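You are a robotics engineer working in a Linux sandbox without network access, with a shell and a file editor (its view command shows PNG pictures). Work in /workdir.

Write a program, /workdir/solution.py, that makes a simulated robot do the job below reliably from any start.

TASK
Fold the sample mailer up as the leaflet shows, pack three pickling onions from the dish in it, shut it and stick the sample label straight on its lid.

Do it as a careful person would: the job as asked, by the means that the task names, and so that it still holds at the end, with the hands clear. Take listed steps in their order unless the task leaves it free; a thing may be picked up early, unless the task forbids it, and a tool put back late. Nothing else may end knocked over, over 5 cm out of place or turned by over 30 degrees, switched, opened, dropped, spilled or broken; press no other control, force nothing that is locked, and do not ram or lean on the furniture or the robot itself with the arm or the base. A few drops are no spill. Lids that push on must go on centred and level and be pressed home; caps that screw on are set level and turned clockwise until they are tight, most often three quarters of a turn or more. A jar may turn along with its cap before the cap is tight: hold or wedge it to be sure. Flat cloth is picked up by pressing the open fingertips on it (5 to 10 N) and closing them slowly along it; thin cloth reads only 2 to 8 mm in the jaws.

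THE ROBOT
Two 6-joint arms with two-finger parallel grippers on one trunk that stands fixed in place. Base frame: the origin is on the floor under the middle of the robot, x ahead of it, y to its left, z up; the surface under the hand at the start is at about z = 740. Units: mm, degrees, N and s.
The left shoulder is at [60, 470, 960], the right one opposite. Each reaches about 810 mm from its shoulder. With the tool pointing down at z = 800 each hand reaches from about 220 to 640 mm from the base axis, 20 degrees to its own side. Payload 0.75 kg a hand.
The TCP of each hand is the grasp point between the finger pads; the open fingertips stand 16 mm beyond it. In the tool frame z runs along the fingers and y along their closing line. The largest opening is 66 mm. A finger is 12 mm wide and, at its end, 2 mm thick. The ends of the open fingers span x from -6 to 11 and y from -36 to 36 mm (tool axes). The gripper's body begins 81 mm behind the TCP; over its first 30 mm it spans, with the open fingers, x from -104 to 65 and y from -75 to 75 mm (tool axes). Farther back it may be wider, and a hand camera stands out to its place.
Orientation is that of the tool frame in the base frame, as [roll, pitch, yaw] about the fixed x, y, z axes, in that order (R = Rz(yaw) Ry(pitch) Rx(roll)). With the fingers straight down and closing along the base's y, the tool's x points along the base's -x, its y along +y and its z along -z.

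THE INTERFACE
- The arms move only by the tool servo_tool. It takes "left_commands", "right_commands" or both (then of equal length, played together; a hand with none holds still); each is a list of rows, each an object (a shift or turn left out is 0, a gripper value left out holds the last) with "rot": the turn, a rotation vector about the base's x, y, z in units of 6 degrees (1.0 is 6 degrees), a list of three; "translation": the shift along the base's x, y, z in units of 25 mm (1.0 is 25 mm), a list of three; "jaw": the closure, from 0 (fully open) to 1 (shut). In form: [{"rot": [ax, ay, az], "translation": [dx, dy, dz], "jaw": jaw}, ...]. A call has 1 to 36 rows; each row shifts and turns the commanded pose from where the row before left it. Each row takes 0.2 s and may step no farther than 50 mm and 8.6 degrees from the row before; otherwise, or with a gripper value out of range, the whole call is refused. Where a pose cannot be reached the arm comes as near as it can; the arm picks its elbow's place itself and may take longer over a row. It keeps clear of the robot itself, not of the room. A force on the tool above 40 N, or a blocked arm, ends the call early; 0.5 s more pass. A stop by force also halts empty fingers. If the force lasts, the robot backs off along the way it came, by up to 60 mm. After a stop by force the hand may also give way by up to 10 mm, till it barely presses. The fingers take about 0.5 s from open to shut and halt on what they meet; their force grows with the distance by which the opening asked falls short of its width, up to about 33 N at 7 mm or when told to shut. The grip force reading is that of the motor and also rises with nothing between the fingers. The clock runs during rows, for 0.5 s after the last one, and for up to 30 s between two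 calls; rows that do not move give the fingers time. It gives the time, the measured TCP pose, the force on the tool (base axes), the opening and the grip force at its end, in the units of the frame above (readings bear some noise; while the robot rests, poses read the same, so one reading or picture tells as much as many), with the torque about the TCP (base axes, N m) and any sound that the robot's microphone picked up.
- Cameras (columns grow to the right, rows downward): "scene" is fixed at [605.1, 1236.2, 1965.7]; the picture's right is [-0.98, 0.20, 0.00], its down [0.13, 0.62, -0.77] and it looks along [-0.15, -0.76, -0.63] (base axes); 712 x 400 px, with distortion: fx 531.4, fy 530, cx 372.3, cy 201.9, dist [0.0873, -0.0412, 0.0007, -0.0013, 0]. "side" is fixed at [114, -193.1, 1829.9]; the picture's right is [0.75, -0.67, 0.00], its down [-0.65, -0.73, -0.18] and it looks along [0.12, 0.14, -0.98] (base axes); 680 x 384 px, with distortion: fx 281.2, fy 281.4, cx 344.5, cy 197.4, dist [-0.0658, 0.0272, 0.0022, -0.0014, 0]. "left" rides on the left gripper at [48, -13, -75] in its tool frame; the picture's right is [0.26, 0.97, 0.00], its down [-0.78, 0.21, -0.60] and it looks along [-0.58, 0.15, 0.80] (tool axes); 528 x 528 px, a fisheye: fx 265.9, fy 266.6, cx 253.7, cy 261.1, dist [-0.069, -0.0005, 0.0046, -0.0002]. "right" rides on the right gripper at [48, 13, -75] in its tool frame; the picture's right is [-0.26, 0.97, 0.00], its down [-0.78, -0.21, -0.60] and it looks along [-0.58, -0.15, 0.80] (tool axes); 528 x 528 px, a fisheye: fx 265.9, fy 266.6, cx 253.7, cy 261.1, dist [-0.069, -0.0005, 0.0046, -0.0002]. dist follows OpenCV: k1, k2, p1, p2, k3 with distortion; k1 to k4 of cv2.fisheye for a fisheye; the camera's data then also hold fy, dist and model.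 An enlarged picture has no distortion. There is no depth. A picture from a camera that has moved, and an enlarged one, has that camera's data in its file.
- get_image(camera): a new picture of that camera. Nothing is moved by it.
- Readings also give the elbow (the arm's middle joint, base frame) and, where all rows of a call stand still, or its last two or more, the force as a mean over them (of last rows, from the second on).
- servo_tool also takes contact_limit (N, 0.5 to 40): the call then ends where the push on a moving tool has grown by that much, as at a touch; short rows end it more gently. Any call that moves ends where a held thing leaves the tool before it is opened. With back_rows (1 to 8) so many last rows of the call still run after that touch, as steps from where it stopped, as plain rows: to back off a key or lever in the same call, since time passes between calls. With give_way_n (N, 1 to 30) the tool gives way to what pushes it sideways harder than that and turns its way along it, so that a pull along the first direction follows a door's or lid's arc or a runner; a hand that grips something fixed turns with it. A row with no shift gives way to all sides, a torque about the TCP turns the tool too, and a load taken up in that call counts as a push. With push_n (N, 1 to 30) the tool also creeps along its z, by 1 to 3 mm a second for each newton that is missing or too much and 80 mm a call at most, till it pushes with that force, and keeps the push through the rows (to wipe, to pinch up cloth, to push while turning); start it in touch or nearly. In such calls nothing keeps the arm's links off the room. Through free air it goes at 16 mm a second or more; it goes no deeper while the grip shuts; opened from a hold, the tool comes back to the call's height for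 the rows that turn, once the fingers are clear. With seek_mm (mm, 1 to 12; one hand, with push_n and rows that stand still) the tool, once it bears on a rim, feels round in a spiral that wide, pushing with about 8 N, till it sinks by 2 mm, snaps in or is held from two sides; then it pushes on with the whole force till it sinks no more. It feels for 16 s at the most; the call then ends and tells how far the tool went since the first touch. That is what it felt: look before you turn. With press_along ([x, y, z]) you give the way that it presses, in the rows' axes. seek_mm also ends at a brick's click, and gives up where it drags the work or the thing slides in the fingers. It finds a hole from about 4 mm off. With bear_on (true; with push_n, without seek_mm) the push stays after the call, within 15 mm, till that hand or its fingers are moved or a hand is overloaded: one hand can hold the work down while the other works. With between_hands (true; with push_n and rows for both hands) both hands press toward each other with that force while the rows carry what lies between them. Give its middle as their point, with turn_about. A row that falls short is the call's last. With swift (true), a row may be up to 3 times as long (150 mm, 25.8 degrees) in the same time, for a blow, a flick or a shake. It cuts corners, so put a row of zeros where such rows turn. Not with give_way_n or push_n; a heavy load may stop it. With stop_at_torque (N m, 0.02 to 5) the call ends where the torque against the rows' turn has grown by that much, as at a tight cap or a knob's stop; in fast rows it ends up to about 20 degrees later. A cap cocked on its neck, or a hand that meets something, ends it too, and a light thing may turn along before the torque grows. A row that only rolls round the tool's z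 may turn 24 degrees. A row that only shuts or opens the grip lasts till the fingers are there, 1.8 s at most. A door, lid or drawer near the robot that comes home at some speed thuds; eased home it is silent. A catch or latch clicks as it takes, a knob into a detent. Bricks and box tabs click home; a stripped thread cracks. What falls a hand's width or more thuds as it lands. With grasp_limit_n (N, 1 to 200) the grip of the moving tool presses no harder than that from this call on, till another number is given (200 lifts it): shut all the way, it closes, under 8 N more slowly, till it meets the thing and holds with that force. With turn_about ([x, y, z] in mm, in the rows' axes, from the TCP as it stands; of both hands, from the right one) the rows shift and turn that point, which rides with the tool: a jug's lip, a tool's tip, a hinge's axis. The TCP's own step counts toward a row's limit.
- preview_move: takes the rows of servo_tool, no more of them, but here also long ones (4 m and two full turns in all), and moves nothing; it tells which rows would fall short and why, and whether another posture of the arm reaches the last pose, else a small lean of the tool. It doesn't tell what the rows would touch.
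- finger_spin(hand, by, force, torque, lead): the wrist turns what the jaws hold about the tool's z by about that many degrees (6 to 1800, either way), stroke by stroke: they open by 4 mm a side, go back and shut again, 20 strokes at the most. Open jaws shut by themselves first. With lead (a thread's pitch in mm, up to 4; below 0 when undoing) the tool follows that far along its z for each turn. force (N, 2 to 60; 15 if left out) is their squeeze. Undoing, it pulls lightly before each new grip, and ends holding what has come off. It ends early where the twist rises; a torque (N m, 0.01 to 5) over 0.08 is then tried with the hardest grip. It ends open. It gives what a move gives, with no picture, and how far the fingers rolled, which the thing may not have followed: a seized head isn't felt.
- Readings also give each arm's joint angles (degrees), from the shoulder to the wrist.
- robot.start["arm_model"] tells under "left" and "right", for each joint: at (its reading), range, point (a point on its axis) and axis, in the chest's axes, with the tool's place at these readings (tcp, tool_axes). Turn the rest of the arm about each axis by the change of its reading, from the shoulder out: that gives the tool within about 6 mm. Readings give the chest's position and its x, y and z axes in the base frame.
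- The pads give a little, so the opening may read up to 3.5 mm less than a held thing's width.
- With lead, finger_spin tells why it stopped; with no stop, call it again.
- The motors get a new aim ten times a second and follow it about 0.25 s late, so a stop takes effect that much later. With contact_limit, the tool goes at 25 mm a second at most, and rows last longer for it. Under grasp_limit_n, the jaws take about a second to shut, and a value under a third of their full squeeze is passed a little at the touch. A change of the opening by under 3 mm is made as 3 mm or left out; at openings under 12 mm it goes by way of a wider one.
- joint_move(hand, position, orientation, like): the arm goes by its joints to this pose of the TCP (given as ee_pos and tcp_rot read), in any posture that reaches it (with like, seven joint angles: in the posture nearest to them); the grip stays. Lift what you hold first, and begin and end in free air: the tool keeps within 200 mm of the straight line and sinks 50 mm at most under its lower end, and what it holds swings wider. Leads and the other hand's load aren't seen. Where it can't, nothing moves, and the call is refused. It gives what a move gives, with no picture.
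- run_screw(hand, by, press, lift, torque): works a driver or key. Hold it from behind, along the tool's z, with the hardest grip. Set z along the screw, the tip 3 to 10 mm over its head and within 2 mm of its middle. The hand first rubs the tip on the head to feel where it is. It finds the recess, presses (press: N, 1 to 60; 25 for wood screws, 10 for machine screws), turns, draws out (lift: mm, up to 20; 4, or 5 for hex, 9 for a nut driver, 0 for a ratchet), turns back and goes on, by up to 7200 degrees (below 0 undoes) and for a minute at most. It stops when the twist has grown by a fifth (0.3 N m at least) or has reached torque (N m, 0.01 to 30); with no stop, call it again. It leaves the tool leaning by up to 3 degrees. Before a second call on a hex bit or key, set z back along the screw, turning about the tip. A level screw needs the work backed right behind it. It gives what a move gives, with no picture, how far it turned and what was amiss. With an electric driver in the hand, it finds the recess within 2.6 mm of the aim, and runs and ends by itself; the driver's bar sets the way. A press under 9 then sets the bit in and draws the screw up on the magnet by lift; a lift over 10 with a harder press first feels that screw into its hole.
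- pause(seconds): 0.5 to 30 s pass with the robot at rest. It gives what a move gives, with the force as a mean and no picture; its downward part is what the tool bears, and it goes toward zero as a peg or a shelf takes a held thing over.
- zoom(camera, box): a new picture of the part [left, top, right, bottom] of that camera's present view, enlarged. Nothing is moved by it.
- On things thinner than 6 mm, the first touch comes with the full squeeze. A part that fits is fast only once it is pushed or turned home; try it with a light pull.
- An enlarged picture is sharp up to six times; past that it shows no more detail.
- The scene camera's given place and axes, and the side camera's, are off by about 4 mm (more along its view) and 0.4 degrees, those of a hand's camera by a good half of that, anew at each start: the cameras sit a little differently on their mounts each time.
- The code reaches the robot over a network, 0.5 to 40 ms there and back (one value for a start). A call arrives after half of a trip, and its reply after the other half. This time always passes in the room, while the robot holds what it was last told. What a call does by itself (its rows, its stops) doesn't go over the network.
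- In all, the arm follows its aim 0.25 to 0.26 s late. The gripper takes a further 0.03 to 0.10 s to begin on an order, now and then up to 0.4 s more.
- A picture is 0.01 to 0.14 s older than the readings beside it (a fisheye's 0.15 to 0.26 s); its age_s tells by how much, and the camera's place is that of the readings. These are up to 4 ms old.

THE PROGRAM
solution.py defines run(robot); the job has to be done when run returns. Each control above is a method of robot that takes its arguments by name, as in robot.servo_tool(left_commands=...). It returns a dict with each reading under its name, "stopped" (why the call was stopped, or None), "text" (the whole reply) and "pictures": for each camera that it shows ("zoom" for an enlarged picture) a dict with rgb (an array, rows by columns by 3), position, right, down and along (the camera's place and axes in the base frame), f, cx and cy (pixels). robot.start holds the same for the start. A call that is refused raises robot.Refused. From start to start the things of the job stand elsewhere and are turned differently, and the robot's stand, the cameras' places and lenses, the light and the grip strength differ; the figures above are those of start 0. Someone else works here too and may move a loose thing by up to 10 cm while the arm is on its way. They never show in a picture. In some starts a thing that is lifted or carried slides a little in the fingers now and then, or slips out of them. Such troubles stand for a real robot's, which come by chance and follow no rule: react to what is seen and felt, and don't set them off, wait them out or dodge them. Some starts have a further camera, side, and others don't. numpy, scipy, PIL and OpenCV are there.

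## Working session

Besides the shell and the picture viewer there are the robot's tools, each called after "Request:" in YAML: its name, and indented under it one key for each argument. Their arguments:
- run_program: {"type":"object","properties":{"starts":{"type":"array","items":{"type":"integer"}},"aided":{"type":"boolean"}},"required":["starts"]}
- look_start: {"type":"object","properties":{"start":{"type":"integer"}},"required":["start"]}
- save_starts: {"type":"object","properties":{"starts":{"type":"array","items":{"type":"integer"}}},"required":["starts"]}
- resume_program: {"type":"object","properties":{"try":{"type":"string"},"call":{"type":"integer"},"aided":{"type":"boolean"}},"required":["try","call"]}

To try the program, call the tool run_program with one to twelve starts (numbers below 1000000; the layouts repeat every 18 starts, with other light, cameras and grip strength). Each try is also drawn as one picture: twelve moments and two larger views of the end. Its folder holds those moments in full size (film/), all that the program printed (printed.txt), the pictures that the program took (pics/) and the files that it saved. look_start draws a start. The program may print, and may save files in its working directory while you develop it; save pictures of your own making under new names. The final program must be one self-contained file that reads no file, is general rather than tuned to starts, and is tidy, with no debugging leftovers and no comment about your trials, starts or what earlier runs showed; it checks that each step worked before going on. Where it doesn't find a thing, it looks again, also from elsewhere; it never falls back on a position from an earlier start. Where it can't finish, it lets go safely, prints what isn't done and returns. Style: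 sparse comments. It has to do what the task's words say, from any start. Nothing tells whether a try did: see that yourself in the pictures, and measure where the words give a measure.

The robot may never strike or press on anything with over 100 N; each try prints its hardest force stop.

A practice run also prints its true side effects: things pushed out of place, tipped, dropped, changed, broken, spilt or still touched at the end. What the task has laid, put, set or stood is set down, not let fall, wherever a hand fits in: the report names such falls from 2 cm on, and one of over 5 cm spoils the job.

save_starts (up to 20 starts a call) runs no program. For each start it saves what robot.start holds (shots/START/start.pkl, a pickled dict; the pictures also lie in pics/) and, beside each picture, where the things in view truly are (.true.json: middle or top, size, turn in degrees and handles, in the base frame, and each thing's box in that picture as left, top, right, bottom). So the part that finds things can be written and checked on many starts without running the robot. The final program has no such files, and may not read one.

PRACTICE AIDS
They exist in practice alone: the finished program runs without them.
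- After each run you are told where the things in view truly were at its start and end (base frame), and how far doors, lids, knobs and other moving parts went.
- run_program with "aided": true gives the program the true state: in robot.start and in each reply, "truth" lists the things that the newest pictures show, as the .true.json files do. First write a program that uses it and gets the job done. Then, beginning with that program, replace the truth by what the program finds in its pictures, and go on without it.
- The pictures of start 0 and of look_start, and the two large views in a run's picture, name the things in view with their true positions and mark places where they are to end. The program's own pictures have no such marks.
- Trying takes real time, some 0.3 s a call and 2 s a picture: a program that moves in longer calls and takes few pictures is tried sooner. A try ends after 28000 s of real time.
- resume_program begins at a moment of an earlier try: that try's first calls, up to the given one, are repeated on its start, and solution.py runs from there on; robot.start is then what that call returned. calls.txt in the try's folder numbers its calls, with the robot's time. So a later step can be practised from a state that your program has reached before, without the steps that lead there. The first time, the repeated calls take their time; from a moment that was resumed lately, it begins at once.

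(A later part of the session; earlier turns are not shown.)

```bash
cd /workdir && cat src/a_head.py src/b_cam.py src/c_model.py src/d_fit.py
```

```text
"""Fold the sample mailer, pack three onions in it, shut it and label it."""
import cv2
import numpy as np
from scipy import ndimage
from scipy.optimize import least_squares
from scipy.spatial.transform import Rotation, Slerp

TABLE = 740.0
X, Y, Z = np.eye(3)


class Failed(Exception):
    pass


class OutOfReach(Failed):
    pass


def vec(*a):
    return np.array(a, float)


def unit(v):
    v = np.asarray(v, float)
    return v / np.linalg.norm(v)


def turn(axis, degrees):
    return Rotation.from_rotvec(unit(axis) * np.radians(degrees)).as_matrix()


def rotvec(R):
    return np.degrees(Rotation.from_matrix(R).as_rotvec())


def from_rotvec(v):
    return Rotation.from_rotvec(np.radians(v)).as_matrix()


def pose(R=np.eye(3), p=(0, 0, 0)):
    T = np.eye(4)
    T[:3, :3], T[:3, 3] = R, p
    return T


def apply(T, P):
    return np.asarray(P, float) @ T[:3, :3].T + T[:3, 3]


def inv(T):
    return pose(T[:3, :3].T, -T[:3, :3].T @ T[:3, 3])


def wrap(a):
    return (a + 180) % 360 - 180


def sin(a):
    return np.sin(np.radians(a))


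def cos(a):
    return np.cos(np.radians(a))


def aim(z, x):
    """Tool axes with the fingers along z and the camera's side toward x."""
    z = unit(z)
    x = unit(x - np.dot(x, z) * z)
    return np.column_stack([x, np.cross(z, x), z])


class View:
    """A picture with its camera."""

    def __init__(self, picture):
        self.rgb = picture["rgb"]
        axes = np.column_stack([picture["right"], picture["down"], picture["along"]])
        self.T = pose(Rotation.from_matrix(axes).as_matrix(), picture["position"])
        self.f = vec(picture["f"], picture.get("fy", picture["f"]))
        self.c = vec(picture["cx"], picture["cy"])
        self.k = picture.get("dist")
        self.fisheye = picture.get("model") == "fisheye"

    def project(self, P, T=None):
        q = apply(inv(self.T if T is None else T), P)
        x, y, z = q[..., 0], q[..., 1], q[..., 2]
        k = self.k
        if self.fisheye:
            r = np.hypot(x, y) + 1e-9
            t = np.minimum(np.arctan2(r, z), 1.6)
            s = t * t
            g = t * (1 + s * (k[0] + s * (k[1] + s * (k[2] + s * k[3])))) / r
            u, v = x * g, y * g
        else:
            z = np.maximum(z, 1e-3)
            u, v = np.clip(x / z, -1.8, 1.8), np.clip(y / z, -1.8, 1.8)
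            if k is not None:
                s = u * u + v * v
                g = 1 + np.minimum(s, 2) * (k[0] + np.minimum(s, 2) * k[1])
                u, v = (u * g + 2 * k[2] * u * v + k[3] * (s + 2 * u * u),
                        v * g + k[2] * (s + 2 * v * v) + 2 * k[3] * u * v)
        return np.stack([u, v], -1) * self.f + self.c

    def rays(self, pixels, T=None):
        q = (np.asarray(pixels, float).reshape(-1, 2) - self.c) / self.f
        if self.fisheye:
            k, d = self.k, np.linalg.norm(q, axis=1) + 1e-9
            t = d.copy()
            for _ in range(12):
                s = t * t
                t = d / (1 + s * (k[0] + s * (k[1] + s * (k[2] + s * k[3]))))
            r = np.column_stack([q * (np.sin(t) / d)[:, None], np.cos(t)])
        else:
            if self.k is not None:
                q = cv2.undistortPoints(q[:, None], np.eye(3), np.array(self.k, float))[:, 0]
            r = np.column_stack([q, np.ones(len(q))])
            r /= np.linalg.norm(r, axis=1)[:, None]
        return r @ (self.T if T is None else T)[:3, :3].T

    def on_level(self, pixels, z):
        r, o = self.rays(pixels), self.T[:3, 3]
        return o + r * ((z - o[2]) / r[:, 2])[:, None]

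    def inside(self, uv, margin=3):
        h, w = self.rgb.shape[:2]
        ok = (uv[..., 0] > margin) & (uv[..., 0] < w - 1 - margin)
        ok &= (uv[..., 1] > margin) & (uv[..., 1] < h - 1 - margin)
        if self.fisheye:
            ok &= np.linalg.norm((uv - self.c) / self.f, axis=-1) < 0.98
        return ok


def sample(image, uv):
    uv = np.asarray(uv, np.float32)
    flat = uv.reshape(-1, uv.shape[-2], 2)
    out = cv2.remap(image, flat[..., 0], flat[..., 1], cv2.INTER_LINEAR)
    return out.reshape(uv.shape[:-1] + image.shape[2:])


CARD = 3.0


def blank_panels():
    """Panels of the flat blank: parent, a point on the crease, the way out, outline."""
    def both(half):
        return half + [(-u, v) for u, v in half[::-1]]

    notch = [(10 * cos(a), -121.4 + 10 * sin(a)) for a in (0, 30, 60, 89)]
    panels = {
        "base": (None, (0, 0), (0, 1), both([(98.3, -56.5), (98.3, 56.5)])),
        "front": ("base", (0, -56.5), (0, -1), both(notch[::-1] + [(95, -121.4), (95, -56.5)])),
        "back": ("base", (0, 56.5), (0, 1), both([(95, 56.5), (95, 121.4)])),
        "lid": ("back", (0, 121.4), (0, 1), both([(87.3, 121.4), (87.3, 231.2)])),
        "tuck": ("lid", (0, 231.2), (0, 1), both(
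            [(82.3, 231.2), (82.3, 268), (80.3, 277), (76, 283), (70, 287.5), (62, 289.3)])),
    }
    ear = [(95, 58.8), (143.5, 58.8), (147, 62), (147, 103), (123.5, 117.6), (95, 119)]
    wing = [(87.3, 123), (101.7, 126.7), (113.3, 133.7), (123.3, 143), (135, 156.3),
            (142.5, 170), (142.5, 203.5), (87.3, 223.3)]
    for s, side in ((1, "R"), (-1, "L")):
        for name, parent, u, outline in (
                ("outer", "base", 98.3, [(98.3, -57.7), (163.2, -57.7), (163.2, 57.7), (98.3, 57.7)]),
                ("top", "outer" + side, 163.2, [(163.2, -54), (170.1, -53.6), (170.1, 53.6), (163.2, 54)]),
                ("inner", "top" + side, 170.1, [(170.1, -53.6), (234.3, -50.7), (234.3, 50.7), (170.1, 53.6)]),
                ("backear", "back", 95, ear),
                ("frontear", "front", 95, [(a, -b) for a, b in ear[::-1]]),
                ("wing", "lid", 87.3, wing)):
            panels[name + side] = (parent, (s * u, 0), (s, 0), [(s * a, b) for a, b in outline[::s]])
    return panels


PANELS = blank_panels()
CREASES = list(PANELS)[1:]


def panel_frames(angles):
    """Where each panel lies in the mailer's frame (u right, v back, w up from the table)."""
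    frames = {"base": pose(p=(0, 0, CARD / 2))}
    for name in CREASES:
        parent, at, out, _ = PANELS[name]
        c, s = cos(angles.get(name, 0)), sin(angles.get(name, 0))
        d, p = vec(*out, 0), vec(*at, 0)
        R = np.eye(3) + (c - 1) * (np.outer(d, d) + np.outer(Z, Z)) + s * (np.outer(Z, d) - np.outer(d, Z))
        frames[name] = frames[parent] @ pose(R, p - R @ p)
    return frames


def in_outline(name, q, margin=0.0):
    mask = OUTLINE_DEPTH[name]
    i = np.clip(np.rint(q[..., 1] + 130).astype(int), 0, mask.shape[0] - 1)
    j = np.clip(np.rint(q[..., 0] + 245).astype(int), 0, mask.shape[1] - 1)
    return mask[i, j] > margin


def outline_depth(outline):
    mask = np.zeros((430, 490), np.uint8)
    cv2.fillPoly(mask, [np.rint((np.array(outline) + (245, 130)) * 16).astype(np.int32)], 1, shift=4)
    return (ndimage.distance_transform_edt(mask) - ndimage.distance_transform_edt(1 - mask)).astype(np.float32)


OUTLINE_DEPTH = {name: outline_depth(p[3]) for name, p in PANELS.items()}


def edge_points(step=5.0):
    """Points along the panels' borders: panel, place, outward normal, and the panel beyond, if any."""
    rows = []
    for k, (name, (parent, _, _, outline)) in enumerate(PANELS.items()):
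        outline = np.array(outline, float)
        joined = [n for n, p in PANELS.items() if p[0] == name or n == parent]
        for a, b in zip(outline, np.roll(outline, -1, 0)):
            length = np.linalg.norm(b - a)
            if length < 4.5:
                continue
            n = vec(b[1] - a[1], a[0] - b[0]) / length
            count = max(1, int(length / step))
            for t in (np.arange(count) + 0.5) / count:
                p = a + t * (b - a)
                beyond = [list(PANELS).index(m) for m in joined if in_outline(m, p + 2 * n)]
                rows.append((k, *p, 0, *n, 0, beyond[0] if beyond else -1))
    rows = np.array(rows)
    return rows[:, 0].astype(int), rows[:, 1:4], rows[:, 4:7], rows[:, 7].astype(int)


EDGE_PANEL, EDGE_AT, EDGE_OUT, EDGE_BEYOND = edge_points()


class Shot(View):
    """A view prepared for finding card in it, with what is known of its camera's error."""

    def __init__(self, picture, source=None, sigma=(0.7, 0.2)):
        super().__init__(picture)
        self.given, self.source, self.sigma = self.T, source, np.repeat(sigma, 3)
        self.state = source.state() if source else None
        self.place()
        self.balance()

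    def place(self):
        """Puts the camera where the calibration of its source says."""
        self.start, self.pivot, self.basis = self.given, self.given[:3, 3], None
        if self.source:
            self.start, self.pivot, self.basis = self.source.camera(self.given, self.state)
        self.T, self.error = self.start, np.zeros(6)

    def balance(self):
        grid = np.mgrid[190:620:8, -480:480:8, TABLE:TABLE + 1].reshape(3, -1).T
        uv = self.project(grid)
        rgb = cv2.GaussianBlur(self.rgb.astype(np.float32), (0, 0), 0.7)
        seen = sample(rgb, uv[None])[0][self.inside(uv)]
        if len(seen) < 30:
            seen = rgb[::8, ::8].reshape(-1, 3)
        seen = seen[seen[:, 2] >= np.percentile(seen[:, 2], 97) * 0.75]
        self.colour = c = rgb / np.maximum(np.median(seen, 0), 1)
        self.light = c.mean(2)
        self.warm = c[..., 0] - c[..., 2]
        soft = cv2.GaussianBlur(c, (0, 0), 0.8)
        self.ratio = 2 * (soft[..., 0] - soft[..., 2]) / (soft[..., 0] + soft[..., 2] + 0.08)
        self.card = np.clip((self.ratio - 0.2) / 0.16, 0, 1)
        self.clear = (1 - self.card) * np.clip((self.light - 0.33) / 0.12, 0, 1)

    def moved(self, error):
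        R = from_rotvec(error[3:])
        return pose(R, self.pivot + error[:3] - R @ self.pivot) @ self.start


class Mailer:
    """Where the mailer stands and how far each crease is folded."""

    def __init__(self, x, y, yaw, angles=None):
        self.place = vec(x, y, yaw)
        self.angles = dict.fromkeys(CREASES, 0.0)
        self.angles.update(angles or {})

    def copy(self):
        return Mailer(*self.place, self.angles)

    @property
    def T(self):
        return pose(turn(Z, self.place[2]), (*self.place[:2], TABLE))

    def frames(self):
        T = self.T
        return np.array([T @ F for F in panel_frames(self.angles).values()])


def first_hit(frames, origin, points, skip):
    """For each line of sight, the nearest panel crossed and how far along (1 is at the point)."""
    near, which = np.full(len(points), np.inf), np.full(len(points), -1)
    for k, name in enumerate(PANELS):
        to_panel = inv(frames[k])
        o = apply(to_panel, origin)
        d = apply(to_panel, points) - o
        t = -o[2] / np.where(np.abs(d[:, 2]) < 1e-9, 1e-9, d[:, 2])
        hit = (t > 0) & (t < near) & (skip != k) & in_outline(name, o + d * t[:, None])
        near[hit], which[hit] = t[hit], k
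    return near, which


def visible_edges(shot, frames):
    """Model edges in view: panel, point on it, pixel, pixel normal, whether on the outline."""
    eye = shot.T[:3, 3]
    facing = np.einsum("ki,ki->k", frames[:, :3, 2], eye - frames[:, :3, 3])
    F = frames[EDGE_PANEL]
    local = EDGE_AT + np.outer(np.sign(facing)[EDGE_PANEL] * CARD / 2, Z)
    crease = EDGE_BEYOND >= 0
    local[crease] += EDGE_OUT[crease] * 1.0
    P = np.einsum("kij,kj->ki", F[:, :3, :3], local) + F[:, :3, 3]
    out = np.einsum("kij,kj->ki", F[:, :3, :3], EDGE_OUT)
    along = np.cross(F[:, :3, 2], out)
    uv = shot.project(P)
    t = shot.project(P + along * 0.5) - uv
    n = np.column_stack([t[:, 1], -t[:, 0]]) / (np.linalg.norm(t, axis=1)[:, None] + 1e-9)
    spread = np.einsum("ki,ki->k", n, shot.project(P + out) - uv)
    n *= np.sign(spread)[:, None]
    distance = np.linalg.norm(P - eye, axis=1)
    near, _ = first_hit(frames, eye, P - out * 2, EDGE_PANEL)
    ok = shot.inside(uv, 6) & ((1 - near) * distance < 4) & (np.abs(spread) > 0.1)
    ok &= np.abs(facing[EDGE_PANEL]) / distance > 0.12
    beside = eye + shot.rays(uv + n * 5) * distance[:, None]
    near, behind = first_hit(frames, eye, beside, EDGE_PANEL)
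    near2, _ = first_hit(frames, eye, eye + shot.rays(uv + n * 2.5) * distance[:, None], EDGE_PANEL)
    outline = (behind < 0) & ~np.isfinite(near2)
    bent = np.einsum("ki,ki->k", F[:, :3, 2], frames[behind][:, :3, 2]) < 0.9
    gap = np.abs(np.einsum("ki,ki->k", frames[behind][:, :3, 2], P - frames[behind][:, :3, 3]))
    inner = (behind >= 0) & ((gap > 7) | (crease & bent & (behind == EDGE_BEYOND)))
    outline &= ~crease | (np.einsum("ki,ki->k", F[:, :3, 2], frames[EDGE_BEYOND][:, :3, 2]) < 0.9)
    ok &= outline | inner
    return EDGE_PANEL[ok], local[ok], uv[ok], n[ok], outline[ok]


def find_edges(shot, uv, n, outline, reach):
    """How far along each normal the edge shows in the picture, and how surely."""
    d = np.arange(-reach - 7, reach + 8)
    side = np.column_stack([-n[:, 1], n[:, 0]])
    line = uv[:, None] + n[:, None] * d[None, :, None]
    valid = shot.inside(line, 1)
    stack = np.dstack([shot.card, shot.clear, shot.warm, np.log(shot.colour[..., 0] + 0.05)])
    profile = sum(sample(stack, line + side[:, None] * k) for k in (-1.5, 0, 1.5)) / 3
    card, clear, warm, red = np.moveaxis(profile, -1, 0)

    def window(a, first, last):
        return sum(np.roll(a, -k, 1) for k in range(first, last + 1)) / (last - first + 1)

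    fall = (np.roll(warm, 1, 1) - np.roll(warm, -1, 1)) / (window(warm, -4, -2).clip(0.03) + 0.02)
    rim = window(card * valid, -4, -2) * window(clear * valid, 3, 5) * np.clip(fall, 0, 1) / 0.4
    step = np.abs(np.roll(red, 1, 1) - np.roll(red, -1, 1))
    fold = window(card * valid, -5, -2) * window(card * valid, 2, 5) * np.clip(step / 0.16, 0, 1.5) * 0.7
    score = np.where(outline[:, None], rim, fold)[:, 6:-6]
    d = d[6:-6]
    best = np.argmax(np.minimum(score[:, 1:-1], 1) * (1 - 0.5 * (d[1:-1] / (reach + 1.0)) ** 2)
                     + 0.01 * score[:, 1:-1], 1) + 1
    k = np.arange(len(uv))
    for _ in range(2):
        best = np.clip(best + np.argmax([score[k, best + j] for j in (-1, 0, 1)], 0) - 1, 1, len(d) - 2)
    a, b, c = score[k, best - 1], score[k, best], score[k, best + 1]
    shift = np.clip(0.5 * (c - a) / np.maximum(2 * b - a - c, 1e-6), -0.5, 0.5)
    weight = np.clip((b - 0.25) / 0.35, 0, 1) * np.where(outline, 1, 0.5)
    return d[best] + shift, weight


def fit(mailer, shots, place_sigma=(5, 5, 2), free=None, reaches=(24, 14, 8, 4, 3), learn=False):
    """Moves the model and the cameras till the edges match. free: crease -> doubt in degrees."""
    free = free or {}
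    names = list(free)
    count = 3 + len(names)
    prior = np.r_[mailer.place, [mailer.angles[c] for c in names], np.zeros(6 * len(shots))]
    sigma = np.concatenate([place_sigma, list(free.values())] + [s.sigma for s in shots])
    spread = np.diag(sigma ** 2.0)
    bases = {}
    for i, shot in enumerate(shots):
        if shot.source:
            B = bases.setdefault(shot.source, np.zeros((len(sigma), shot.basis.shape[1])))
            B[count + 6 * i:count + 6 * i + 6] = shot.basis
    for source, B in bases.items():
        spread += B @ source.spread @ B.T
    stiffness = np.linalg.inv(spread)
    x = np.concatenate([prior[:count]] + [s.error for s in shots])

    def model(x):
        return Mailer(*x[:3], {**mailer.angles, **dict(zip(names, x[3:count]))})

    def world(frames, panel, local):
        F = frames[panel]
        return np.einsum("kij,kj->ki", F[:, :3, :3], local) + F[:, :3, 3]

    for reach in reaches:
        frames = model(x).frames()
        nudged = [model(x + 0.05 * e).frames() for e in np.eye(len(x))[:count]]
        rows = []
        for i, shot in enumerate(shots):
            mine = slice(count + 6 * i, count + 6 * i + 6)
            shot.T = shot.moved(x[mine])
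            panel, local, uv, n, outline = visible_edges(shot, frames)
            shot.matches = None
            if not len(uv):
                continue
            d, w = find_edges(shot, uv, n, outline, reach)
            J = np.zeros((len(uv), len(x)))
            for j in range(count):
                J[:, j] = np.sum(n * (shot.project(world(nudged[j], panel, local)) - uv), 1) / 0.05
            P = world(frames, panel, local)
            for j, e in enumerate(np.eye(6)):
                J[:, mine.start + j] = np.sum(n * (shot.project(P, shot.moved(x[mine] + 0.05 * e)) - uv), 1) / 0.05
            shot.matches = (uv, n, d, w, outline, panel)
            rows.append((J, d, w))
        if not rows:
            break
        J, d, w = (np.concatenate(a) for a in zip(*rows))
        step = np.zeros(len(x))
        for scale in (0.6, 0.4, 0.25, 0.25):
            scale = max(reach * scale, 1.0)
            W = w / (1 + ((d - J @ step) / scale) ** 2) ** 2 / (9 + 2 * scale ** 2)
            H = J.T @ (J * W[:, None]) + stiffness
            step = np.linalg.solve(H, J.T @ (W * d) + stiffness @ (prior - x))
        x = x + step
    found = model(x)
    found.doubt = dict(zip(["x", "y", "yaw"] + names, np.sqrt(np.diag(np.linalg.inv(H))))) if rows else {}
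    found.support = float(np.sum(w * (np.abs(d - J @ step) < 1.5))) if rows else 0.0
    found.cost = float((x - prior) @ stiffness @ (x - prior))
    for i, shot in enumerate(shots):
        shot.error = x[count + 6 * i:count + 6 * i + 6]
        shot.T = shot.moved(shot.error)
    if learn and rows:
        for source, B in bases.items():
            gain = source.spread @ B.T @ stiffness
            source.errors = source.errors + gain @ (x - prior)
            source.spread = source.spread - gain @ (spread - np.linalg.inv(H)) @ gain.T
    return found
```

```bash
cd /workdir && cat src/e_arm.py src/f_rig.py
```

```text
JOINTS = (0, 1, 3, 4, 5, 6)
STIFFNESS = vec(1.3, 4.0, 4.5, 0.7, 2.6, 0.15)  # N m a degree


class FixedCamera:
    """A room camera's error of place and aim."""

    def __init__(self):
        self.errors = np.zeros(6)
        self.spread = np.diag(np.repeat([5.0, 0.4], 3) ** 2)

    def state(self):
        return None

    def camera(self, given, state):
        T = shifted(given, self.errors)
        return T, T[:3, 3], np.eye(6)


class Hand:
    """One arm: its readings, its last command, and the model of where it truly is."""

    def __init__(self, name, start):
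        self.name, self.side = name, 1 if name == "left" else -1
        model = start["arm_model"][name]
        chest = vec(*start["chest position"])
        self.at = np.array(model["at"])[list(JOINTS)]
        self.range = np.array(model["range"])[list(JOINTS)]
        self.points = np.array(model["point"])[list(JOINTS)] + chest
        self.axes = np.array([unit(model["axis"][j]) for j in JOINTS])
        axes = Rotation.from_matrix(np.array(model["tool_axes"]).T).as_matrix()
        self.home = pose(axes, model["tcp"] + chest)
        self.update(start)
        self.jaw, self.push = 0.0, np.zeros(3)
        self.goal, self.bend, self.lean = self.q.copy(), np.zeros(6), np.zeros(6)
        # A joint rests short of its command: by its play in the way it last went, and by its sag.
        self.lag = vec(0.18, 0.7, 0.4, 0.16, 0.18, 0.12, 0.66, 0.53, 0.38, 0.38, 0.2, 0.7, 0.4)
        self.lag_spread = np.diag(np.r_[2, 2, 3, 0.8, 0.5, 0.2, 0.03 + 0.12 * self.lag] ** 2)
        self.command = self.chain(self.q + self.lag_terms(self.q) @ self.lag)[0]
        # Joint offsets, then the shift and turn of the camera on its mount.
        self.errors = np.zeros(12)
        self.spread = np.diag(vec(0.6, 0.8, 0.8, 2.5, 2.5, 3.5, 2.5, 2.5, 2.5, 0.25, 0.25, 0.25) ** 2)
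        self.local = np.zeros(6)

    def update(self, reply):
        n = self.name
        R = Rotation.from_euler("xyz", reply[n + "_tcp_rot"], degrees=True).as_matrix()
        self.read = pose(R, reply[n + "_ee_pos"])
        self.q = np.array(reply[n + "_joint angles"], float)[list(JOINTS)]
        self.force = vec(*reply[n + "_ft_force"])
        self.width = reply[n + "_gripper_width"]

    def lag_terms(self, q):
        T, axes, points = self.chain(q)
        weight = T[:3, 3] - 120 * T[:3, 2]
        levers = ((1, (weight - points[1]) / 400), (2, (weight - points[2]) / 300),
                  (1, (points[2] - points[1]) / 300), (3, T[:3, 2]), (4, T[:3, 2]))
        A = np.hstack([np.diag(self.lean), np.zeros((6, 7))])
        for k, (j, lever) in enumerate(levers):
            A[j, 6 + k] = axes[j] @ np.cross(lever, Z)
        for j in (1, 2):
            A[j, 10 + j] = self.lean[j] * (abs(A[j, 5 + j]) - 1)
        return A

    def learn_lag(self, drift):
        """Refines the lag, and where the command really lies, from a hand at rest in free air."""
        J, P = self.jacobian(self.q)[1], self.lag_spread
        P[:3, :3] += np.eye(3) * drift ** 2
        H = np.hstack([-np.eye(6), J @ self.lag_terms(self.q)])
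        H[3:, 3:6] = -self.read[:3, :3]
        noise = J @ np.diag((0.25 + self.lag[:6] * (1 - np.abs(self.lean))) ** 2) @ J.T + 0.01 * np.eye(6)
        gain = P @ H.T @ np.linalg.inv(H @ P @ H.T + noise)
        step = gain @ (difference(self.command, self.read) - H[:, 6:] @ self.lag)
        self.lag_spread = P - gain @ H @ P
        self.lag = self.lag + step[6:]
        self.command = shifted(self.command, np.r_[step[:3], self.read[:3, :3] @ step[3:6]])

    def chain(self, q):
        """Tool pose, and each joint's axis and point, at these joint angles."""
        T, axes, points = np.eye(4), [], []
        turns = Rotation.from_rotvec(self.axes * np.radians(q - self.at)[:, None]).as_matrix()
        for R, a, p in zip(turns, self.axes, self.points):
            axes.append(T[:3, :3] @ a)
            points.append(apply(T, p))
            T = T @ pose(R, p - R @ p)
        return T @ self.home, np.array(axes), np.array(points)

    def jacobian(self, q):
        T, axes, points = self.chain(q)
        return T, np.vstack([np.radians(np.cross(axes, T[:3, 3] - points)).T, axes.T])

    def state(self):
        return self.q.copy(), self.read.copy()

    def corrected(self, q, read):
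        return self.chain(q + self.errors[:6])[0] @ inv(self.chain(q)[0]) @ read

    def camera(self, given, state):
        """True camera pose, the TCP, and how both change with each calibration error."""
        tool = self.corrected(*state)
        T = tool @ shifted(np.eye(4), self.errors[6:]) @ inv(state[1]) @ given
        J = self.jacobian(state[0] + self.errors[:6])[1]
        return T, tool[:3, 3], np.hstack([J, np.kron(np.eye(2), tool[:3, :3])])

    @property
    def T(self):
        """Where the tool truly is."""
        return shifted(self.corrected(self.q, self.read), self.local)

    @property
    def aimed(self):
        """Where the tool is meant to be."""
        return shifted(self.chain(self.goal + self.errors[:6])[0], self.local)

    def deflection(self, q, force):
        return np.degrees(self.jacobian(q)[1][:3].T @ force) / 1000 / STIFFNESS

    def solve(self, target, q, offset=0.0):
        """Joint angles near q that give this pose, and by how much they miss it."""
        scale = vec(1, 1, 1, 3, 3, 3)
        for _ in range(30):
            T, J = self.jacobian(q)
            e = difference(target, T) * scale
            if np.abs(e).max() < 0.05:
                break
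            J = J * scale[:, None]
            step = np.linalg.solve(J.T @ J + 0.01 * np.eye(6), J.T @ e)
            q = np.clip(q + step / max(1, np.abs(step).max() / 15), *(self.range.T + [[3], [-3]] + offset))
        return q, np.abs(e).max()

    def posture(self, target):
        """Joint angles for a pose, with the elbow up and the wrist bent down."""
        for roll in (0, 110, -110):
            q, miss = self.solve(shifted(target, -self.local), vec(40, 20, 80, 0, 70, roll), self.errors[:6])
            if miss < 1.5 and q[4] > 0:
                return q - self.errors[:6]
        raise OutOfReach(f"the {self.name} hand can't reach {np.round(target[:3, 3])}")


def difference(A, B):
    return np.r_[A[:3, 3] - B[:3, 3], rotvec(A[:3, :3] @ B[:3, :3].T)]


def shifted(T, d):
    d = np.asarray(d, float)
    R = T[:3, :3] if len(d) == 3 else from_rotvec(d[3:]) @ T[:3, :3]
    return pose(R, T[:3, 3] + d[:3])


def between(A, B, t):
    return shifted(A, difference(B, A) * t)


class Rig:
    """Both arms and the cameras; poses given to it are true ones in the base frame."""

    def __init__(self, robot):
        self.robot = robot
        self.left, self.right = Hand("left", robot.start), Hand("right", robot.start)
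        self.hands = (self.left, self.right)
        self.sources = {name: FixedCamera() for name in robot.start["pictures"]}
        self.sources.update(left=self.left, right=self.right)
        self.reply = robot.start

    def take(self, reply):
        self.reply = reply
        for hand in self.hands:
            hand.update(reply)
        return reply

    def wait(self, seconds=0.5):
        self.take(self.robot.pause(seconds=seconds))

    def shot(self, camera, box=None):
        if box is None:
            picture = self.robot.get_image(camera=camera)["pictures"][camera]
        else:
            picture = self.robot.zoom(camera=camera, box=[int(b) for b in box])["pictures"]["zoom"]
        source = self.sources[camera]
        return Shot(picture, source, (0.8, 0.2) if source in self.hands else (0.3, 0.02))

    def plan(self, paths, speed, spin):
        """Joint angles, jaw values and pushes, row by row, for paths played in step."""
        rows = {hand: [] for hand in paths}
        q = {h: h.goal + h.errors[:6] for h in paths}
        here = {h: (h.aimed, h.jaw, h.push) for h in paths}
        for k in range(max(len(path) for path in paths.values())):
            goal = {}
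            for hand, path in paths.items():
                step = path[min(k, len(path) - 1)]
                step = step if isinstance(step, tuple) else (step,)
                goal[hand] = [old if new is None else new for new, old in zip(step + (None, None), here[hand])]
            count = 1
            for hand in paths:
                d = difference(goal[hand][0], here[hand][0])
                count = max(count, np.linalg.norm(d[:3]) / speed, np.linalg.norm(d[3:]) / spin,
                            np.linalg.norm(goal[hand][2] - here[hand][2]) / 4)
            count = int(np.ceil(count - 1e-3))
            for hand in paths:
                (A, _, a), (B, jaw, b) = here[hand], goal[hand]
                for t in np.arange(1, count + 1) / count:
                    target = shifted(between(A, B, t), -hand.local)
                    q[hand], miss = hand.solve(target, q[hand], hand.errors[:6])
                    if miss > 1.5:
                        raise OutOfReach(f"the {hand.name} hand can't reach {np.round(target[:3, 3])} ({np.round(q[hand])})")
                    rows[hand].append((q[hand] - hand.errors[:6], jaw, a + (b - a) * t))
            here = goal
        return rows

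    def play(self, rows, **options):
        for first in range(0, len(next(iter(rows.values()))), 36):
            commands = {}
            for hand, path in rows.items():
                commands[hand.name + "_commands"] = steps = []
                for q, hand.jaw, hand.push in path[first:first + 36]:
                    bend = hand.deflection(q, hand.push)
                    hand.lean = np.clip(hand.lean + (q + bend - hand.goal - hand.bend) / 0.15, -1, 1)
                    hand.goal, hand.bend = q, bend
                    d = difference(hand.chain(q + bend + hand.lag_terms(q) @ hand.lag)[0], hand.command)
                    d /= max(1, np.linalg.norm(d[:3]) / 49, np.linalg.norm(d[3:]) / 8.5)
                    hand.command = shifted(hand.command, d)
                    steps.append({"translation": (d[:3] / 25).tolist(), "rot": (d[3:] / 6).tolist(),
                                  "jaw": float(hand.jaw)})
            reply = self.take(self.robot.servo_tool(**commands, **options))
            if reply["stopped"]:
                log("STOP", reply["stopped"])
                for hand in self.hands:
                    hand.command, hand.goal, hand.push = hand.read.copy(), hand.q.copy(), np.zeros(3)
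                    hand.lag_spread[:6, :6] += np.diag([10, 10, 10, 2, 2, 2]) ** 2
                return reply["stopped"]
        return None

    def move(self, paths, speed=30, spin=7, **options):
        """paths: hand -> poses, or (pose, jaw, push) with None for no change. Tells why it was stopped, if it was."""
        return self.play(self.plan(paths, speed, spin), **options)

    def swing(self, goals):
        """Takes each hand to its (joint angles, jaw) by the joints, so that the wrist rolls the way it can."""
        count = 1
        for hand, (q, _) in goals.items():
            poses = [hand.chain(p)[0] for p in np.linspace(hand.goal, q, 9)]
            d = np.array([difference(A, B) for A, B in zip(poses, poses[1:])]) * 8
            count = max(count, *np.linalg.norm(d[:, :3], axis=1) / 32, *np.linalg.norm(d[:, 3:], axis=1) / 7.5)
        rows = {h: [(p, jaw, np.zeros(3)) for p in np.linspace(h.goal, q, int(count) + 2)[1:]]
                for h, (q, jaw) in goals.items()}
        if stopped := self.play(rows):
            raise Failed(f"a hand met something on its way: {stopped}")

    def fly(self, paths, speed=30, spin=7, within=None):
        """A move through free air; with a tolerance, the hands are then trimmed to it."""
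        rows = self.plan(paths, speed, spin)
        stopped = self.play({hand: path + path[-1:] for hand, path in rows.items()})
        for attempt in range(5):
            if stopped:
                raise Failed(f"a hand met something on its way: {stopped}")
            for hand in rows:
                hand.learn_lag(0.2 if attempt == 0 else 1.0)
            rows = {h: [(h.goal, h.jaw, h.push)] * 2 for h in rows
                    if within and attempt < 4 and np.linalg.norm(difference(h.aimed, h.T)[:3]) > within}
            if not rows:
                return
            for hand in rows:
                off = hand.goal - hand.q
                hand.lean = np.where(np.abs(off) > 0.12, np.sign(off), hand.lean)
            stopped = self.play(rows)
```

```bash
cd /workdir && cat src/g_job.py src/h_fold.py exp/dev.py
```

```text
def lean(degrees, heading=0.0):
    """The way from the fingertips to the wrist: tilted from upright toward u, turned by heading toward v."""
    return vec(sin(degrees) * cos(heading), sin(degrees) * sin(heading), cos(degrees))


def facing(degrees, heading, roll):
    """The camera's side of a leaning hand: toward the robot at no heading and roll, upward at a roll of 90."""
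    level = vec(sin(heading), -cos(heading), 0)
    return level * cos(roll) + np.cross(level, lean(degrees, heading)) * sin(roll)


class Bench:
    """Moves given in the mailer's frame. side is 1 for the right hand and -1 for the left, which mirrors u."""

    def __init__(self, rig, mailer):
        self.rig, self.mailer = rig, mailer

    def hand(self, side):
        return self.rig.right if side > 0 else self.rig.left

    def along(self, side, v):
        return self.mailer.T[:3, :3] @ (vec(side, 1, 1) * v)

    def tool(self, side, at, back, camera=-Y, finger=None, gap=66.0):
        """Tool pose with the shut fingertips at a point, or the tip of the finger that lies toward `finger`."""
        R = aim(-self.along(side, back), self.along(side, camera))
        tip = vec(2, 0, 16)
        if finger is not None:
            tip[1] = np.sign(R[:, 1] @ self.along(side, finger)) * (gap / 2 + 0.5)
        return pose(R, apply(self.mailer.T, vec(side, 1, 1) * at) - R @ tip)

    def above(self, T, height):
        return shifted(T, (0, 0, max(0.0, TABLE + height - T[2, 3])))

    def rise(self, hands, height):
        paths = {h: [(self.above(h.aimed, height), None, np.zeros(3))] for h in hands if h.aimed[2, 3] < TABLE + height - 2}
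        if paths:
            self.rig.fly(paths)

    def rest(self, hand):
        """Joint angles at which a hand waits on its own side of the mailer."""
        return hand.posture(self.tool(-hand.side, vec(250, -25, 130), Z))

    def park(self, *sides, height=100):
        hands = [self.hand(side) for side in sides]
        self.rise(hands, height)
        self.rig.swing({h: (np.r_[self.rest(h)[:3], h.goal[3:]], h.jaw) for h in hands})
        self.rig.swing({h: (self.rest(h), h.jaw) for h in hands})

    def travel(self, goals, height=60, within=1.5):
        """Each hand rises, crosses over at that height and comes down to its (pose, jaw)."""
        self.rise(goals, height)
        ends = {h: (h.posture(self.above(T, height)), jaw) for h, (T, jaw) in goals.items()}
        turning = {h: end for h, end in ends.items() if np.abs(end[0] - h.goal)[3:].max() > 70}
        if turning:
            self.rig.swing({h: (np.r_[self.rest(h)[:3], h.goal[3:]], h.jaw) for h in turning})
            self.rig.swing({h: (np.r_[h.goal[:3], q[3:]], jaw) for h, (q, jaw) in turning.items()})
        self.rig.swing(ends)
        self.rig.fly({h: [T] for h, (T, _) in goals.items()}, within=within)

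    def go(self, side, T, jaw, height=60):
        self.travel({self.hand(side): (T, jaw)}, height)

    def expect(self, **angles):
        self.mailer.angles.update(angles)

    def touch(self, goals, force):
        """Lowers each hand from over its pose till it presses on what lies there."""
        rig = self.rig
        rig.move({h: [shifted(T, (0, 0, 6))] * 2 for h, T in goals.items()}, speed=6)
        heights = {h: [h.T[2, 3] - T[2, 3]] for h, T in goals.items()}
        for h in goals:
            h.command = shifted(h.command, (0, 0, heights[h][0] - 6))
        moving = list(goals)
        for height in np.arange(1.5, -14, -2):
            rig.move({h: [shifted(goals[h], (0, 0, height))] for h in moving}, speed=3)
            for h in moving:
                heights[h].append(h.T[2, 3] - goals[h][2, 3])
            moving = [h for h in moving if heights[h][-1] < height + 2.6 or heights[h][-2] > heights[h][-1] + 0.7]
            if not moving:
                break
        else:
            raise Failed("a hand felt no surface under it")
        for h, T in goals.items():
            log("   touch", h.name, np.array(heights[h]), "xy", (h.T - T)[:2, 3], h.force)
            h.local[2] -= heights[h][-1]
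        rig.move({h: [(T, None, -force * Z)] for h, T in goals.items()})

    def hold(self, side, at, back, camera=-Y, height=60, force=18):
        """Presses the card on the table with one hand's shut fingertips."""
        hand, T = self.hand(side), self.tool(side, vec(*at, CARD + 1), back, camera)
        self.go(side, shifted(T, (0, 0, 22)), 1, height)
        self.touch({hand: T}, force)

    def lift_off(self, *sides):
        hands = [self.hand(side) for side in sides]
        self.rig.move({h: [(shifted(h.aimed, (0, 0, 15)), None, np.zeros(3))] for h in hands}, speed=8)

    def drag(self, place, points):
        """Slides the card to a place under both hands' fingertips."""
        def tools():
            R = self.mailer.T[:3, :3].T
            return {self.hand(s): self.tool(s, vec(*points, CARD + 1), R @ lean(25, -90 * s) * (s, 1, 1),
                                            R @ -X * (s, 1, 1)) for s in (1, -1)}

        self.travel({h: (shifted(T, (0, 0, 22)), 1) for h, T in tools().items()})
        self.touch(tools(), 9)
        first, paths = self.mailer.place, {h: [] for h in self.rig.hands}
        last = tools()
        for t in np.linspace(0.2, 1, 5):
            self.mailer.place = first + (place - first) * t * 1.2
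            for h, T in tools().items():
                paths[h].append((T, None, -9 * Z + 3 * unit(T[:3, 3] - last[h][:3, 3] + 1e-6)))
            last = tools()
        self.rig.move(paths, speed=16, spin=5)
        self.lift_off(1, -1)

    def scoop(self, side, hinge, out, length, angle, force, camera=-Y, height=60):
        """Bends a flat flap up: one fingertip bears on its edge and carries it by friction. Tells if it held."""
        rig, hand, out = self.rig, self.hand(side), vec(*out, 0)
        back = out * sin(8) + Z * cos(8)

        def at(r, a, rise=0.0):
            return self.tool(side, vec(*hinge, 0.3 + rise) + r * (out * cos(a) + Z * sin(a)), back, camera, out)

        def push(a):
            return self.along(side, -0.85 * force * (out * cos(a) + Z * sin(a)))

        self.go(side, at(length + 5, 0, 22), 0, height)
        self.touch({hand: at(length + 5, 0)}, 4)
        rig.move({hand: [(at(length, 0), None, push(0) - 4 * Z)]}, speed=3)
        where(self,hand,'edge',at(length,0))
        rig.move({hand: [(hand.aimed, 1, push(0) - down * Z) for down in np.repeat((3, 2, 1, 0), 3)]}, grasp_limit_n=force)
        where(self,hand,'seat',at(length,0))
        rig.move({hand: [(at(length, a), None, push(a)) for a in (6, 12, 18, 24, 30)]}, speed=3)
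        lifted = hand.width
        rig.wait(1.2)
        held = hand.width > max(30, lifted - 7)
        where(self,hand,'top %d %s'%(lifted,held),at(length,30))
        angle = angle if held else 30
        if angle > 30:
            rig.move({hand: [(at(length, a), 1 - hand.width / 66, 0.7 * push(a)) for a in np.linspace(30, angle, 5)[1:]]}, speed=3)
            where(self,hand,'top')
        rig.move({hand: [(at(length + 6, angle), None, np.zeros(3)), (at(length + 16, angle), 0)]}, speed=4, grasp_limit_n=200)
        return held


def suffix(side):
    return "R" if side > 0 else "L"


class Folder(Bench):
    """The folds of the leaflet. Creases spring back by nearly half, so each is bent well past square."""

    def steady(self, side):
        """Holds the mailer by its base, between the raised walls."""
        self.hold(side, (45, -5), lean(25, -15), Y, height=90)

    def rock(self, side, degrees):
        """Tips the mailer back by its lid, which lifts all of its front off the table."""
        def at(a):
            a = self.mailer.angles["back"] + a
            return self.tool(side, vec(55, 56.5 + 130 * cos(a) - 6, 1.5 + 130 * sin(a)), lean(40, -50), facing(40, -50, -90))

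        self.go(side, at(9), 1, 120)
        self.rig.move({self.hand(side): [at(0), at(-degrees / 2), at(-degrees)]}, speed=6)
        return [at(-degrees / 2), at(0), at(12)]

    def front_wall(self):
        rig, hand = self.rig, self.hand(1)

        def tool(u, v, w, tilt):
            return self.tool(1, vec(u, v, w), lean(tilt, -70), vec(3, 1, 0), -Y)

        def at(a, r, u, down=0.0):
            out, inward = vec(0, -cos(a), sin(a)), vec(0, sin(a), cos(a))
            return tool(*vec(u, -56.5, 1.5) + r * out - 2 * inward, np.interp(a, (30, 90), (28, 20))), 0, self.along(1, 3.3 * a / r * (inward - down * out))

        release = self.rock(-1, 23)
        rep(self, 'rocked', 'front', 'back')
        self.go(1, tool(45, -130, 36, 28), 0, 100)
        rig.move({hand: [tool(38, -115, 14, 28), tool(35, -93, 5, 28)]}, speed=6)
        rep(self, 'under', 'front', 'back', pic=(0, 0, 40))
        rig.move({self.hand(-1): release}, speed=8)
        self.hold(-1, (40, 2), lean(39, -7), facing(39, -7, 141), height=90, force=22)
        rep(self, 'pressed', 'front', 'back', pic=(0, 0, 40))
        self.expect(front=88)
        rig.move({hand: [at(a, r, 35) for a, r in ((15, 34), (35, 36), (55, 44), (72, 50), (92, 52))]}, speed=5)
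        rep(self, 'up', 'front', 'back')
        rig.wait(1)
        rig.move({hand: [(at(a, 54, 35)[0], 0, np.zeros(3)) for a in (70, 45, 20)]}, speed=8)
        self.expect(front=45)
        self.lift_off(-1)
        rep(self, 'rest', 'front', 'back');sync(self)
        self.hold(-1, (165, 10), lean(20), height=100)
        rig.fly({hand: [at(20, 54, -25)[0]]})
        self.expect(front=138)
        rig.move({hand: [at(a, r, -25, 0.5) for a, r in ((45, 56), (75, 56), (95, 53), (115, 50), (130, 47), (141, 45))]},
                 speed=4)
        rep(self, 'over', 'front', 'back', pic=(0, 0, 40))
        rig.wait(2)
        rig.move({hand: [(at(a, 50, -25)[0], 0, np.zeros(3)) for a in (110, 85, 60)]}, speed=8)
        self.expect(front=72)
        rig.fly({hand: [self.above(hand.aimed, 110)]})
        rep(self, 'rest', 'front', 'back')

    def ear(self, side, end):
        """end is 1 at the back wall and -1 at the front wall."""
        rig, hand = self.rig, self.hand(side)
        name = ("back" if end > 0 else "front") + "ear" + suffix(side)

        back = lean(50, -10)

        def at(a, r, w, force=0.0):
            out, inward = vec(cos(a), -end * sin(a), 0), vec(-sin(a), -end * cos(a), 0)
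            tip = vec(95, end * 58.5, w) + r * out - (3 + 6 * abs(cos(a))) * inward
            return self.tool(side, tip, back, facing(50, -10, 0)), 1, self.along(side, force * inward)

        self.go(side, at(-22, 65, 58)[0], 1, height=58)
        rig.fly({hand: [at(-25, 45, 32)[0]]})
        self.expect(**{name: 130})
        rig.move({hand: [at(a, r, w, 0.025 * a) for a, r, w in
                         ((0, 42, 30), (30, 42, 28), (55, 40, 25), (80, 38, 22), (105, 38, 20), (133, 38, 20))]}, speed=6)
        rep(self, name, name, 'front', 'back', pic=(0, 0, 40))
        rig.wait(1)
        self.expect(**{name: 68})
        rig.move({hand: [at(a, r, w) for a, r, w in ((100, 42, 22), (70, 48, 25), (45, 60, 35), (35, 72, 58))]}, speed=10)
        rep(self, 'rest', name, 'front', 'back')

    def roll_pose(self, side, u, w, tilt, gap, force=0.0):
        return self.tool(side, vec(u, -5, w), lean(tilt), -Y, -X, gap), 1 - gap / 66, self.along(side, -force * X)

    def roll(self, side):
        """Sweeps a side strip up and over the ears, ending with the wall between the open fingers."""
        rig, hand, s = self.rig, self.hand(side), suffix(side)
        if not any(self.scoop(side, (166.6, v), (1, 0), 67.7, 58, 4.5, height=75) for v in (0, -5, 5, 0)):
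            raise Failed("a side wall won't come off the table")
        rep(self, 'rest', 'outer' + s, 'top' + s, 'inner' + s)

        def ramp(u, w, tilt, force=0):
            return self.tool(side, vec(u, 0, w), lean(tilt), -Y, X), 0, self.along(side, -force * X)

        rig.fly({hand: [ramp(245, 55, 20), ramp(244, 8, 38)]})
        rig.move({hand: [ramp(*p) for p in ((218, 9, 38, 1), (192, 17, 38, 1), (168, 24, 38, 2), (147, 35, 35, 2),
                                            (125, 48, 28, 2), (107, 54, 20, 2))]}, speed=6)
        rep(self, 'swept', 'outer' + s, 'top' + s, 'inner' + s, pic=(0, 0, 40))
        rig.move({hand: [ramp(*p) for p in ((140, 52, 18), (180, 70, 15), (205, 140, 15), (235, 140, 15))]}, speed=14)
        rep(self, 'rest', 'outer' + s, 'top' + s, 'inner' + s, pic=(0, 0, 40))
        rig.fly({hand: [self.roll_pose(side, *p) for p in ((215, 135, 22, 0), (210, 70, 30, 0), (180, 36, 38, 0))]})
        path = ((150, 40, 45, 0, 1), (125, 56, 45, 0, 1),
                (104, 68, 45, 0, 2), (98, 90, 45, 30, 2), (82, 100, 40, 66, 2), (66, 92, 35, 66, 1), (54, 70, 25, 62),
                (54, 50, 12, 52))
        rig.move({hand: [self.roll_pose(side, *p) for p in path]}, speed=6, spin=4)
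        rep(self, 'rolled', 'outer' + s, 'top' + s, 'inner' + s, 'front', 'back', pic=(0, 0, 40))

import pickle, os
LOG = None
def log(*a):
    global LOG
    if LOG is None:
        LOG = open('log.txt', 'w')
    print(*[np.round(x,1) if isinstance(x,(float,np.floating)) else x for x in a], file=LOG, flush=True)
np.set_printoptions(precision=1, suppress=True, linewidth=200)
TRUE_NAMES = {'front wall':'front','back wall':'back','lid':'lid','tuck flap':'tuck'}
for _s,_S in (('left','L'),('right','R')):
    for _a,_b in (('outer wall','outer'),('wall top','top'),('inner wall','inner'),('front ear','frontear'),('back ear','backear'),('lid wing','wing')):
        TRUE_NAMES[_s+' '+_a]=_b+_S
def truth(reply):
    out={}
    for t in reply.get('truth',[]):
        if t['name']=='sample mailer': out['at']=(*t['centre'],t['yaw'],t['tilt'])
        elif 'now' in t: out[TRUE_NAMES[t['name'][14:]]]=t['now']
    return out
def snap(g,tag,P=None,size=260,cams=('scene',),say=False):
    from PIL import Image
    out={}
    for cam in cams:
        if cam in ('left','right'):
            r=g.robot.get_image(camera=cam);im=r['pictures'][cam]['rgb']
        else:
            v=View(g.views[cam]);c=v.project(P);s=size*v.f[0]/np.linalg.norm(P-v.T[:3,3])
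            h,w=v.rgb.shape[:2]
            box=[max(0,c[0]-s*.7),max(0,c[1]-s*.5),min(w,c[0]+s*.7),min(h,c[1]+s*.5)]
            r=g.robot.zoom(camera=cam,box=[int(b) for b in box]);im=r['pictures']['zoom']['rgb']
        im=np.ascontiguousarray(im);cv2.putText(im,tag,(5,18),0,.6,(255,255,0),1,cv2.LINE_AA)
        snap.n=getattr(snap,'n',0)+1
        os.makedirs('snap',exist_ok=True);Image.fromarray(im).save(f'snap/{snap.n:03d}_{tag}_{cam}.png')
        out.update(truth(r))
    if say: log('  ',tag,out)
    return out
def calib(robot):
    g=Rig(robot);g.views=robot.start['pictures']
    t=truth(robot.start)['at'];M=Mailer(t[0],t[1],t[3])
    g.fly({h:[pose(aim(-Z,-X),(300,330*h.side,980))] for h in g.hands})
    shots=[g.shot(c) for c in g.sources if c not in('left','right')]
    for P,z,x in (((330,130,900),(0,0,-1),(-1,0,0)),((330,130,860),(0,-.2,-1),(0,1,0)),((330,130,840),(0,-.6,-1),(1,.8,0)),((330,130,860),(0,-.2,-1),(0,1,0)),((300,130,860),(-.3,-.5,-1),(-1,0,0)),((300,130,860),(.4,0,-1),(-1,-1,0))):
        g.fly({h:[pose(aim(vec(1,h.side,1)*z,vec(1,h.side,1)*x),vec(1,h.side,1)*P)] for h in g.hands});log([difference(h.T,h.aimed)[:3] for h in g.hands])
        shots+=[g.shot(h.name) for h in g.hands]
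    first={s:s.spread for s in g.sources.values()}
    for k in range(2):
        for s in first: s.spread=first[s]
        for s in shots: s.place()
        M=fit(M,shots,reaches=(40,30,20,10,5,3) if k==0 else (6,3,3),learn=True)
        log(M.place,M.support,M.cost,g.left.errors,g.right.errors)
    log(np.sqrt(np.diag(g.left.spread)))
    log([h.lag*10 for h in g.hands])
    return g,M
def save(g,M,name):
    r=g.robot;g.robot=None
    def flat(o): return {k:v for k,v in o.__dict__.items()}
    pickle.dump(dict(views=g.views,M=flat(M),src={k:flat(v) for k,v in g.sources.items()}),open(name+'.pkl','wb'))
    g.robot=r;log('saved',name,'t',g.reply['time'])
def restore(robot,path):
    d=pickle.load(open(path,'rb'))
    g=Rig.__new__(Rig);g.robot=robot;g.views=d['views'];g.sources={}
    for k,v in d['src'].items():
        c=Hand if k in('left','right') else FixedCamera
        o=c.__new__(c);o.__dict__.update(v);g.sources[k]=o
    g.left,g.right=g.sources['left'],g.sources['right'];g.hands=(g.left,g.right)
    M=Mailer(0,0,0);M.__dict__.update(d['M'])
    g.wait()
    return g,M
TIP=vec(2,0,17)
def tipat(M,p,z,x,tip=TIP):
    R=aim(vec(*z),vec(*x));return M.T@pose(R,vec(*p)-R@tip)
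def tip(M,h,tip=TIP): return apply(inv(M.T)@h.T,tip)
def mf(M,h): return M.T[:3,:3].T@h.force
def follow(g,M,T0):
    """dev: shift M by the true change of place since T0 (truth 'at')"""
    a=truth(g.reply).get('at')
    if a is None: return T0
    M.place=M.place+vec(a[0]-T0[0],a[1]-T0[1],a[3]-T0[3]);return a
BODY={'rail':((-25,-77,-112),(25,77,-82)),'cam':((40,-32,-100),(65,32,-75)),'lump':((-104,-27,-150),(-30,27,-105)),'wrist':((-35,-35,-235),(35,35,-112))}
def _pts(lo,hi):
    g=np.stack(np.meshgrid(*[np.linspace(a,b,max(2,int((b-a)/12)+1)) for a,b in zip(lo,hi)],indexing='ij'),-1).reshape(-1,3)
    return g[np.any((g==lo)|(g==hi),1)]
BPTS=np.vstack([_pts(*b) for b in BODY.values()])
def bdist(T,P):
    q=apply(inv(T),P);best=(1e9,'',0)
    for n,(lo,hi) in BODY.items():
        d=np.maximum(lo-q,q-hi);d=np.linalg.norm(np.maximum(d,0),axis=1)+np.minimum(d.max(1),0)
        if d.min()<best[0]: best=(d.min(),n,d.argmin())
    return best
def clearance(b,limit=12):
    g=b.rig;out=[];M=b.mailer.copy();M.angles.update({k:v for k,v in getattr(b,'seen',{}).items() if k!='at'})
    F=M.frames()[EDGE_PANEL];E=np.einsum('kij,kj->ki',F[:,:3,:3],EDGE_AT)+F[:,:3,3]
    for h in g.hands:
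        P=apply(h.T,BPTS);n=h.name[0]
        d=np.maximum(P[:,0]-175,np.maximum(P[:,2]-850,805-P[:,2])).min()
        if d<limit: out.append(f'{n}:platform {d:.0f}')
        if P[:,2].min()-TABLE<limit: out.append(f'{n}:table {P[:,2].min()-TABLE:.0f}')
        d,part,k=bdist(h.T,E)
        if d<limit: out.append(f'{n}:{part}-{list(PANELS)[EDGE_PANEL[k]]} {d:.0f}')
    d=bdist(g.left.T,apply(g.right.T,BPTS))
    if d[0]<40: out.append(f'hands {d[0]:.0f}')
    return ' '.join(out)
def rep(b,tag,*names,pic=None,cams=('scene',),size=330):
    """dev: log truth; pic -> snapshot"""
    if not hasattr(b,'seen'): b.seen={}
    b.seen.update(truth(b.rig.reply))
    if pic is not None: b.seen.update(snap(b.rig,tag,apply(b.mailer.T,pic),size,cams))
    log(tag,' '.join(f'{n}={b.seen.get(n,np.nan):.0f}' for n in names),'at',[int(a) for a in b.seen.get('at',[])],clearance(b))
def sync(b):
    """dev: place the model by the truth"""
    b.seen.update(truth(b.rig.robot.get_image(camera='scene')))
    a=b.seen['at'];b.mailer.place=vec(a[0],a[1],a[3])+b.bias
    b.mailer.angles.update({k:v for k,v in b.seen.items() if k!='at'})
def load(robot,path,cls):
    g,M=restore(robot,path);b=cls(g,M);b.seen=truth(robot.get_image(camera='scene'))
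    d=pickle.load(open(path,'rb'));a=b.seen['at']
    b.bias=d.get('bias',M.place-vec(a[0],a[1],a[3]));b.__dict__.update(d.get('extra',{}))
    return b
def keep(b,name):
    save(b.rig,b.mailer,name);d=pickle.load(open(name+'.pkl','rb'));d['bias']=b.bias
    d['extra']={k:v for k,v in b.__dict__.items() if k not in('rig','mailer','seen','bias')};pickle.dump(d,open(name+'.pkl','wb'))
def where(b,h,tag,T=None,pic=None):
    T=h.aimed if T is None else T
    t=truth(b.rig.reply);at=t.pop('at',[])
    log('   ',tag,'err',b.mailer.T[:3,:3].T@(h.T-T)[:3,3],'w',h.width,'g',b.rig.reply.get(h.name+'_grasp_force'),[int(a) for a in at],' '.join(f'{k}={v:.0f}' for k,v in t.items() if abs(v)>1.5 and k[:3] in('inn','top','out','win')))
    if getattr(b,'pics',0): snap(b.rig,tag,h.T[:3,3],90,b.pics)
```

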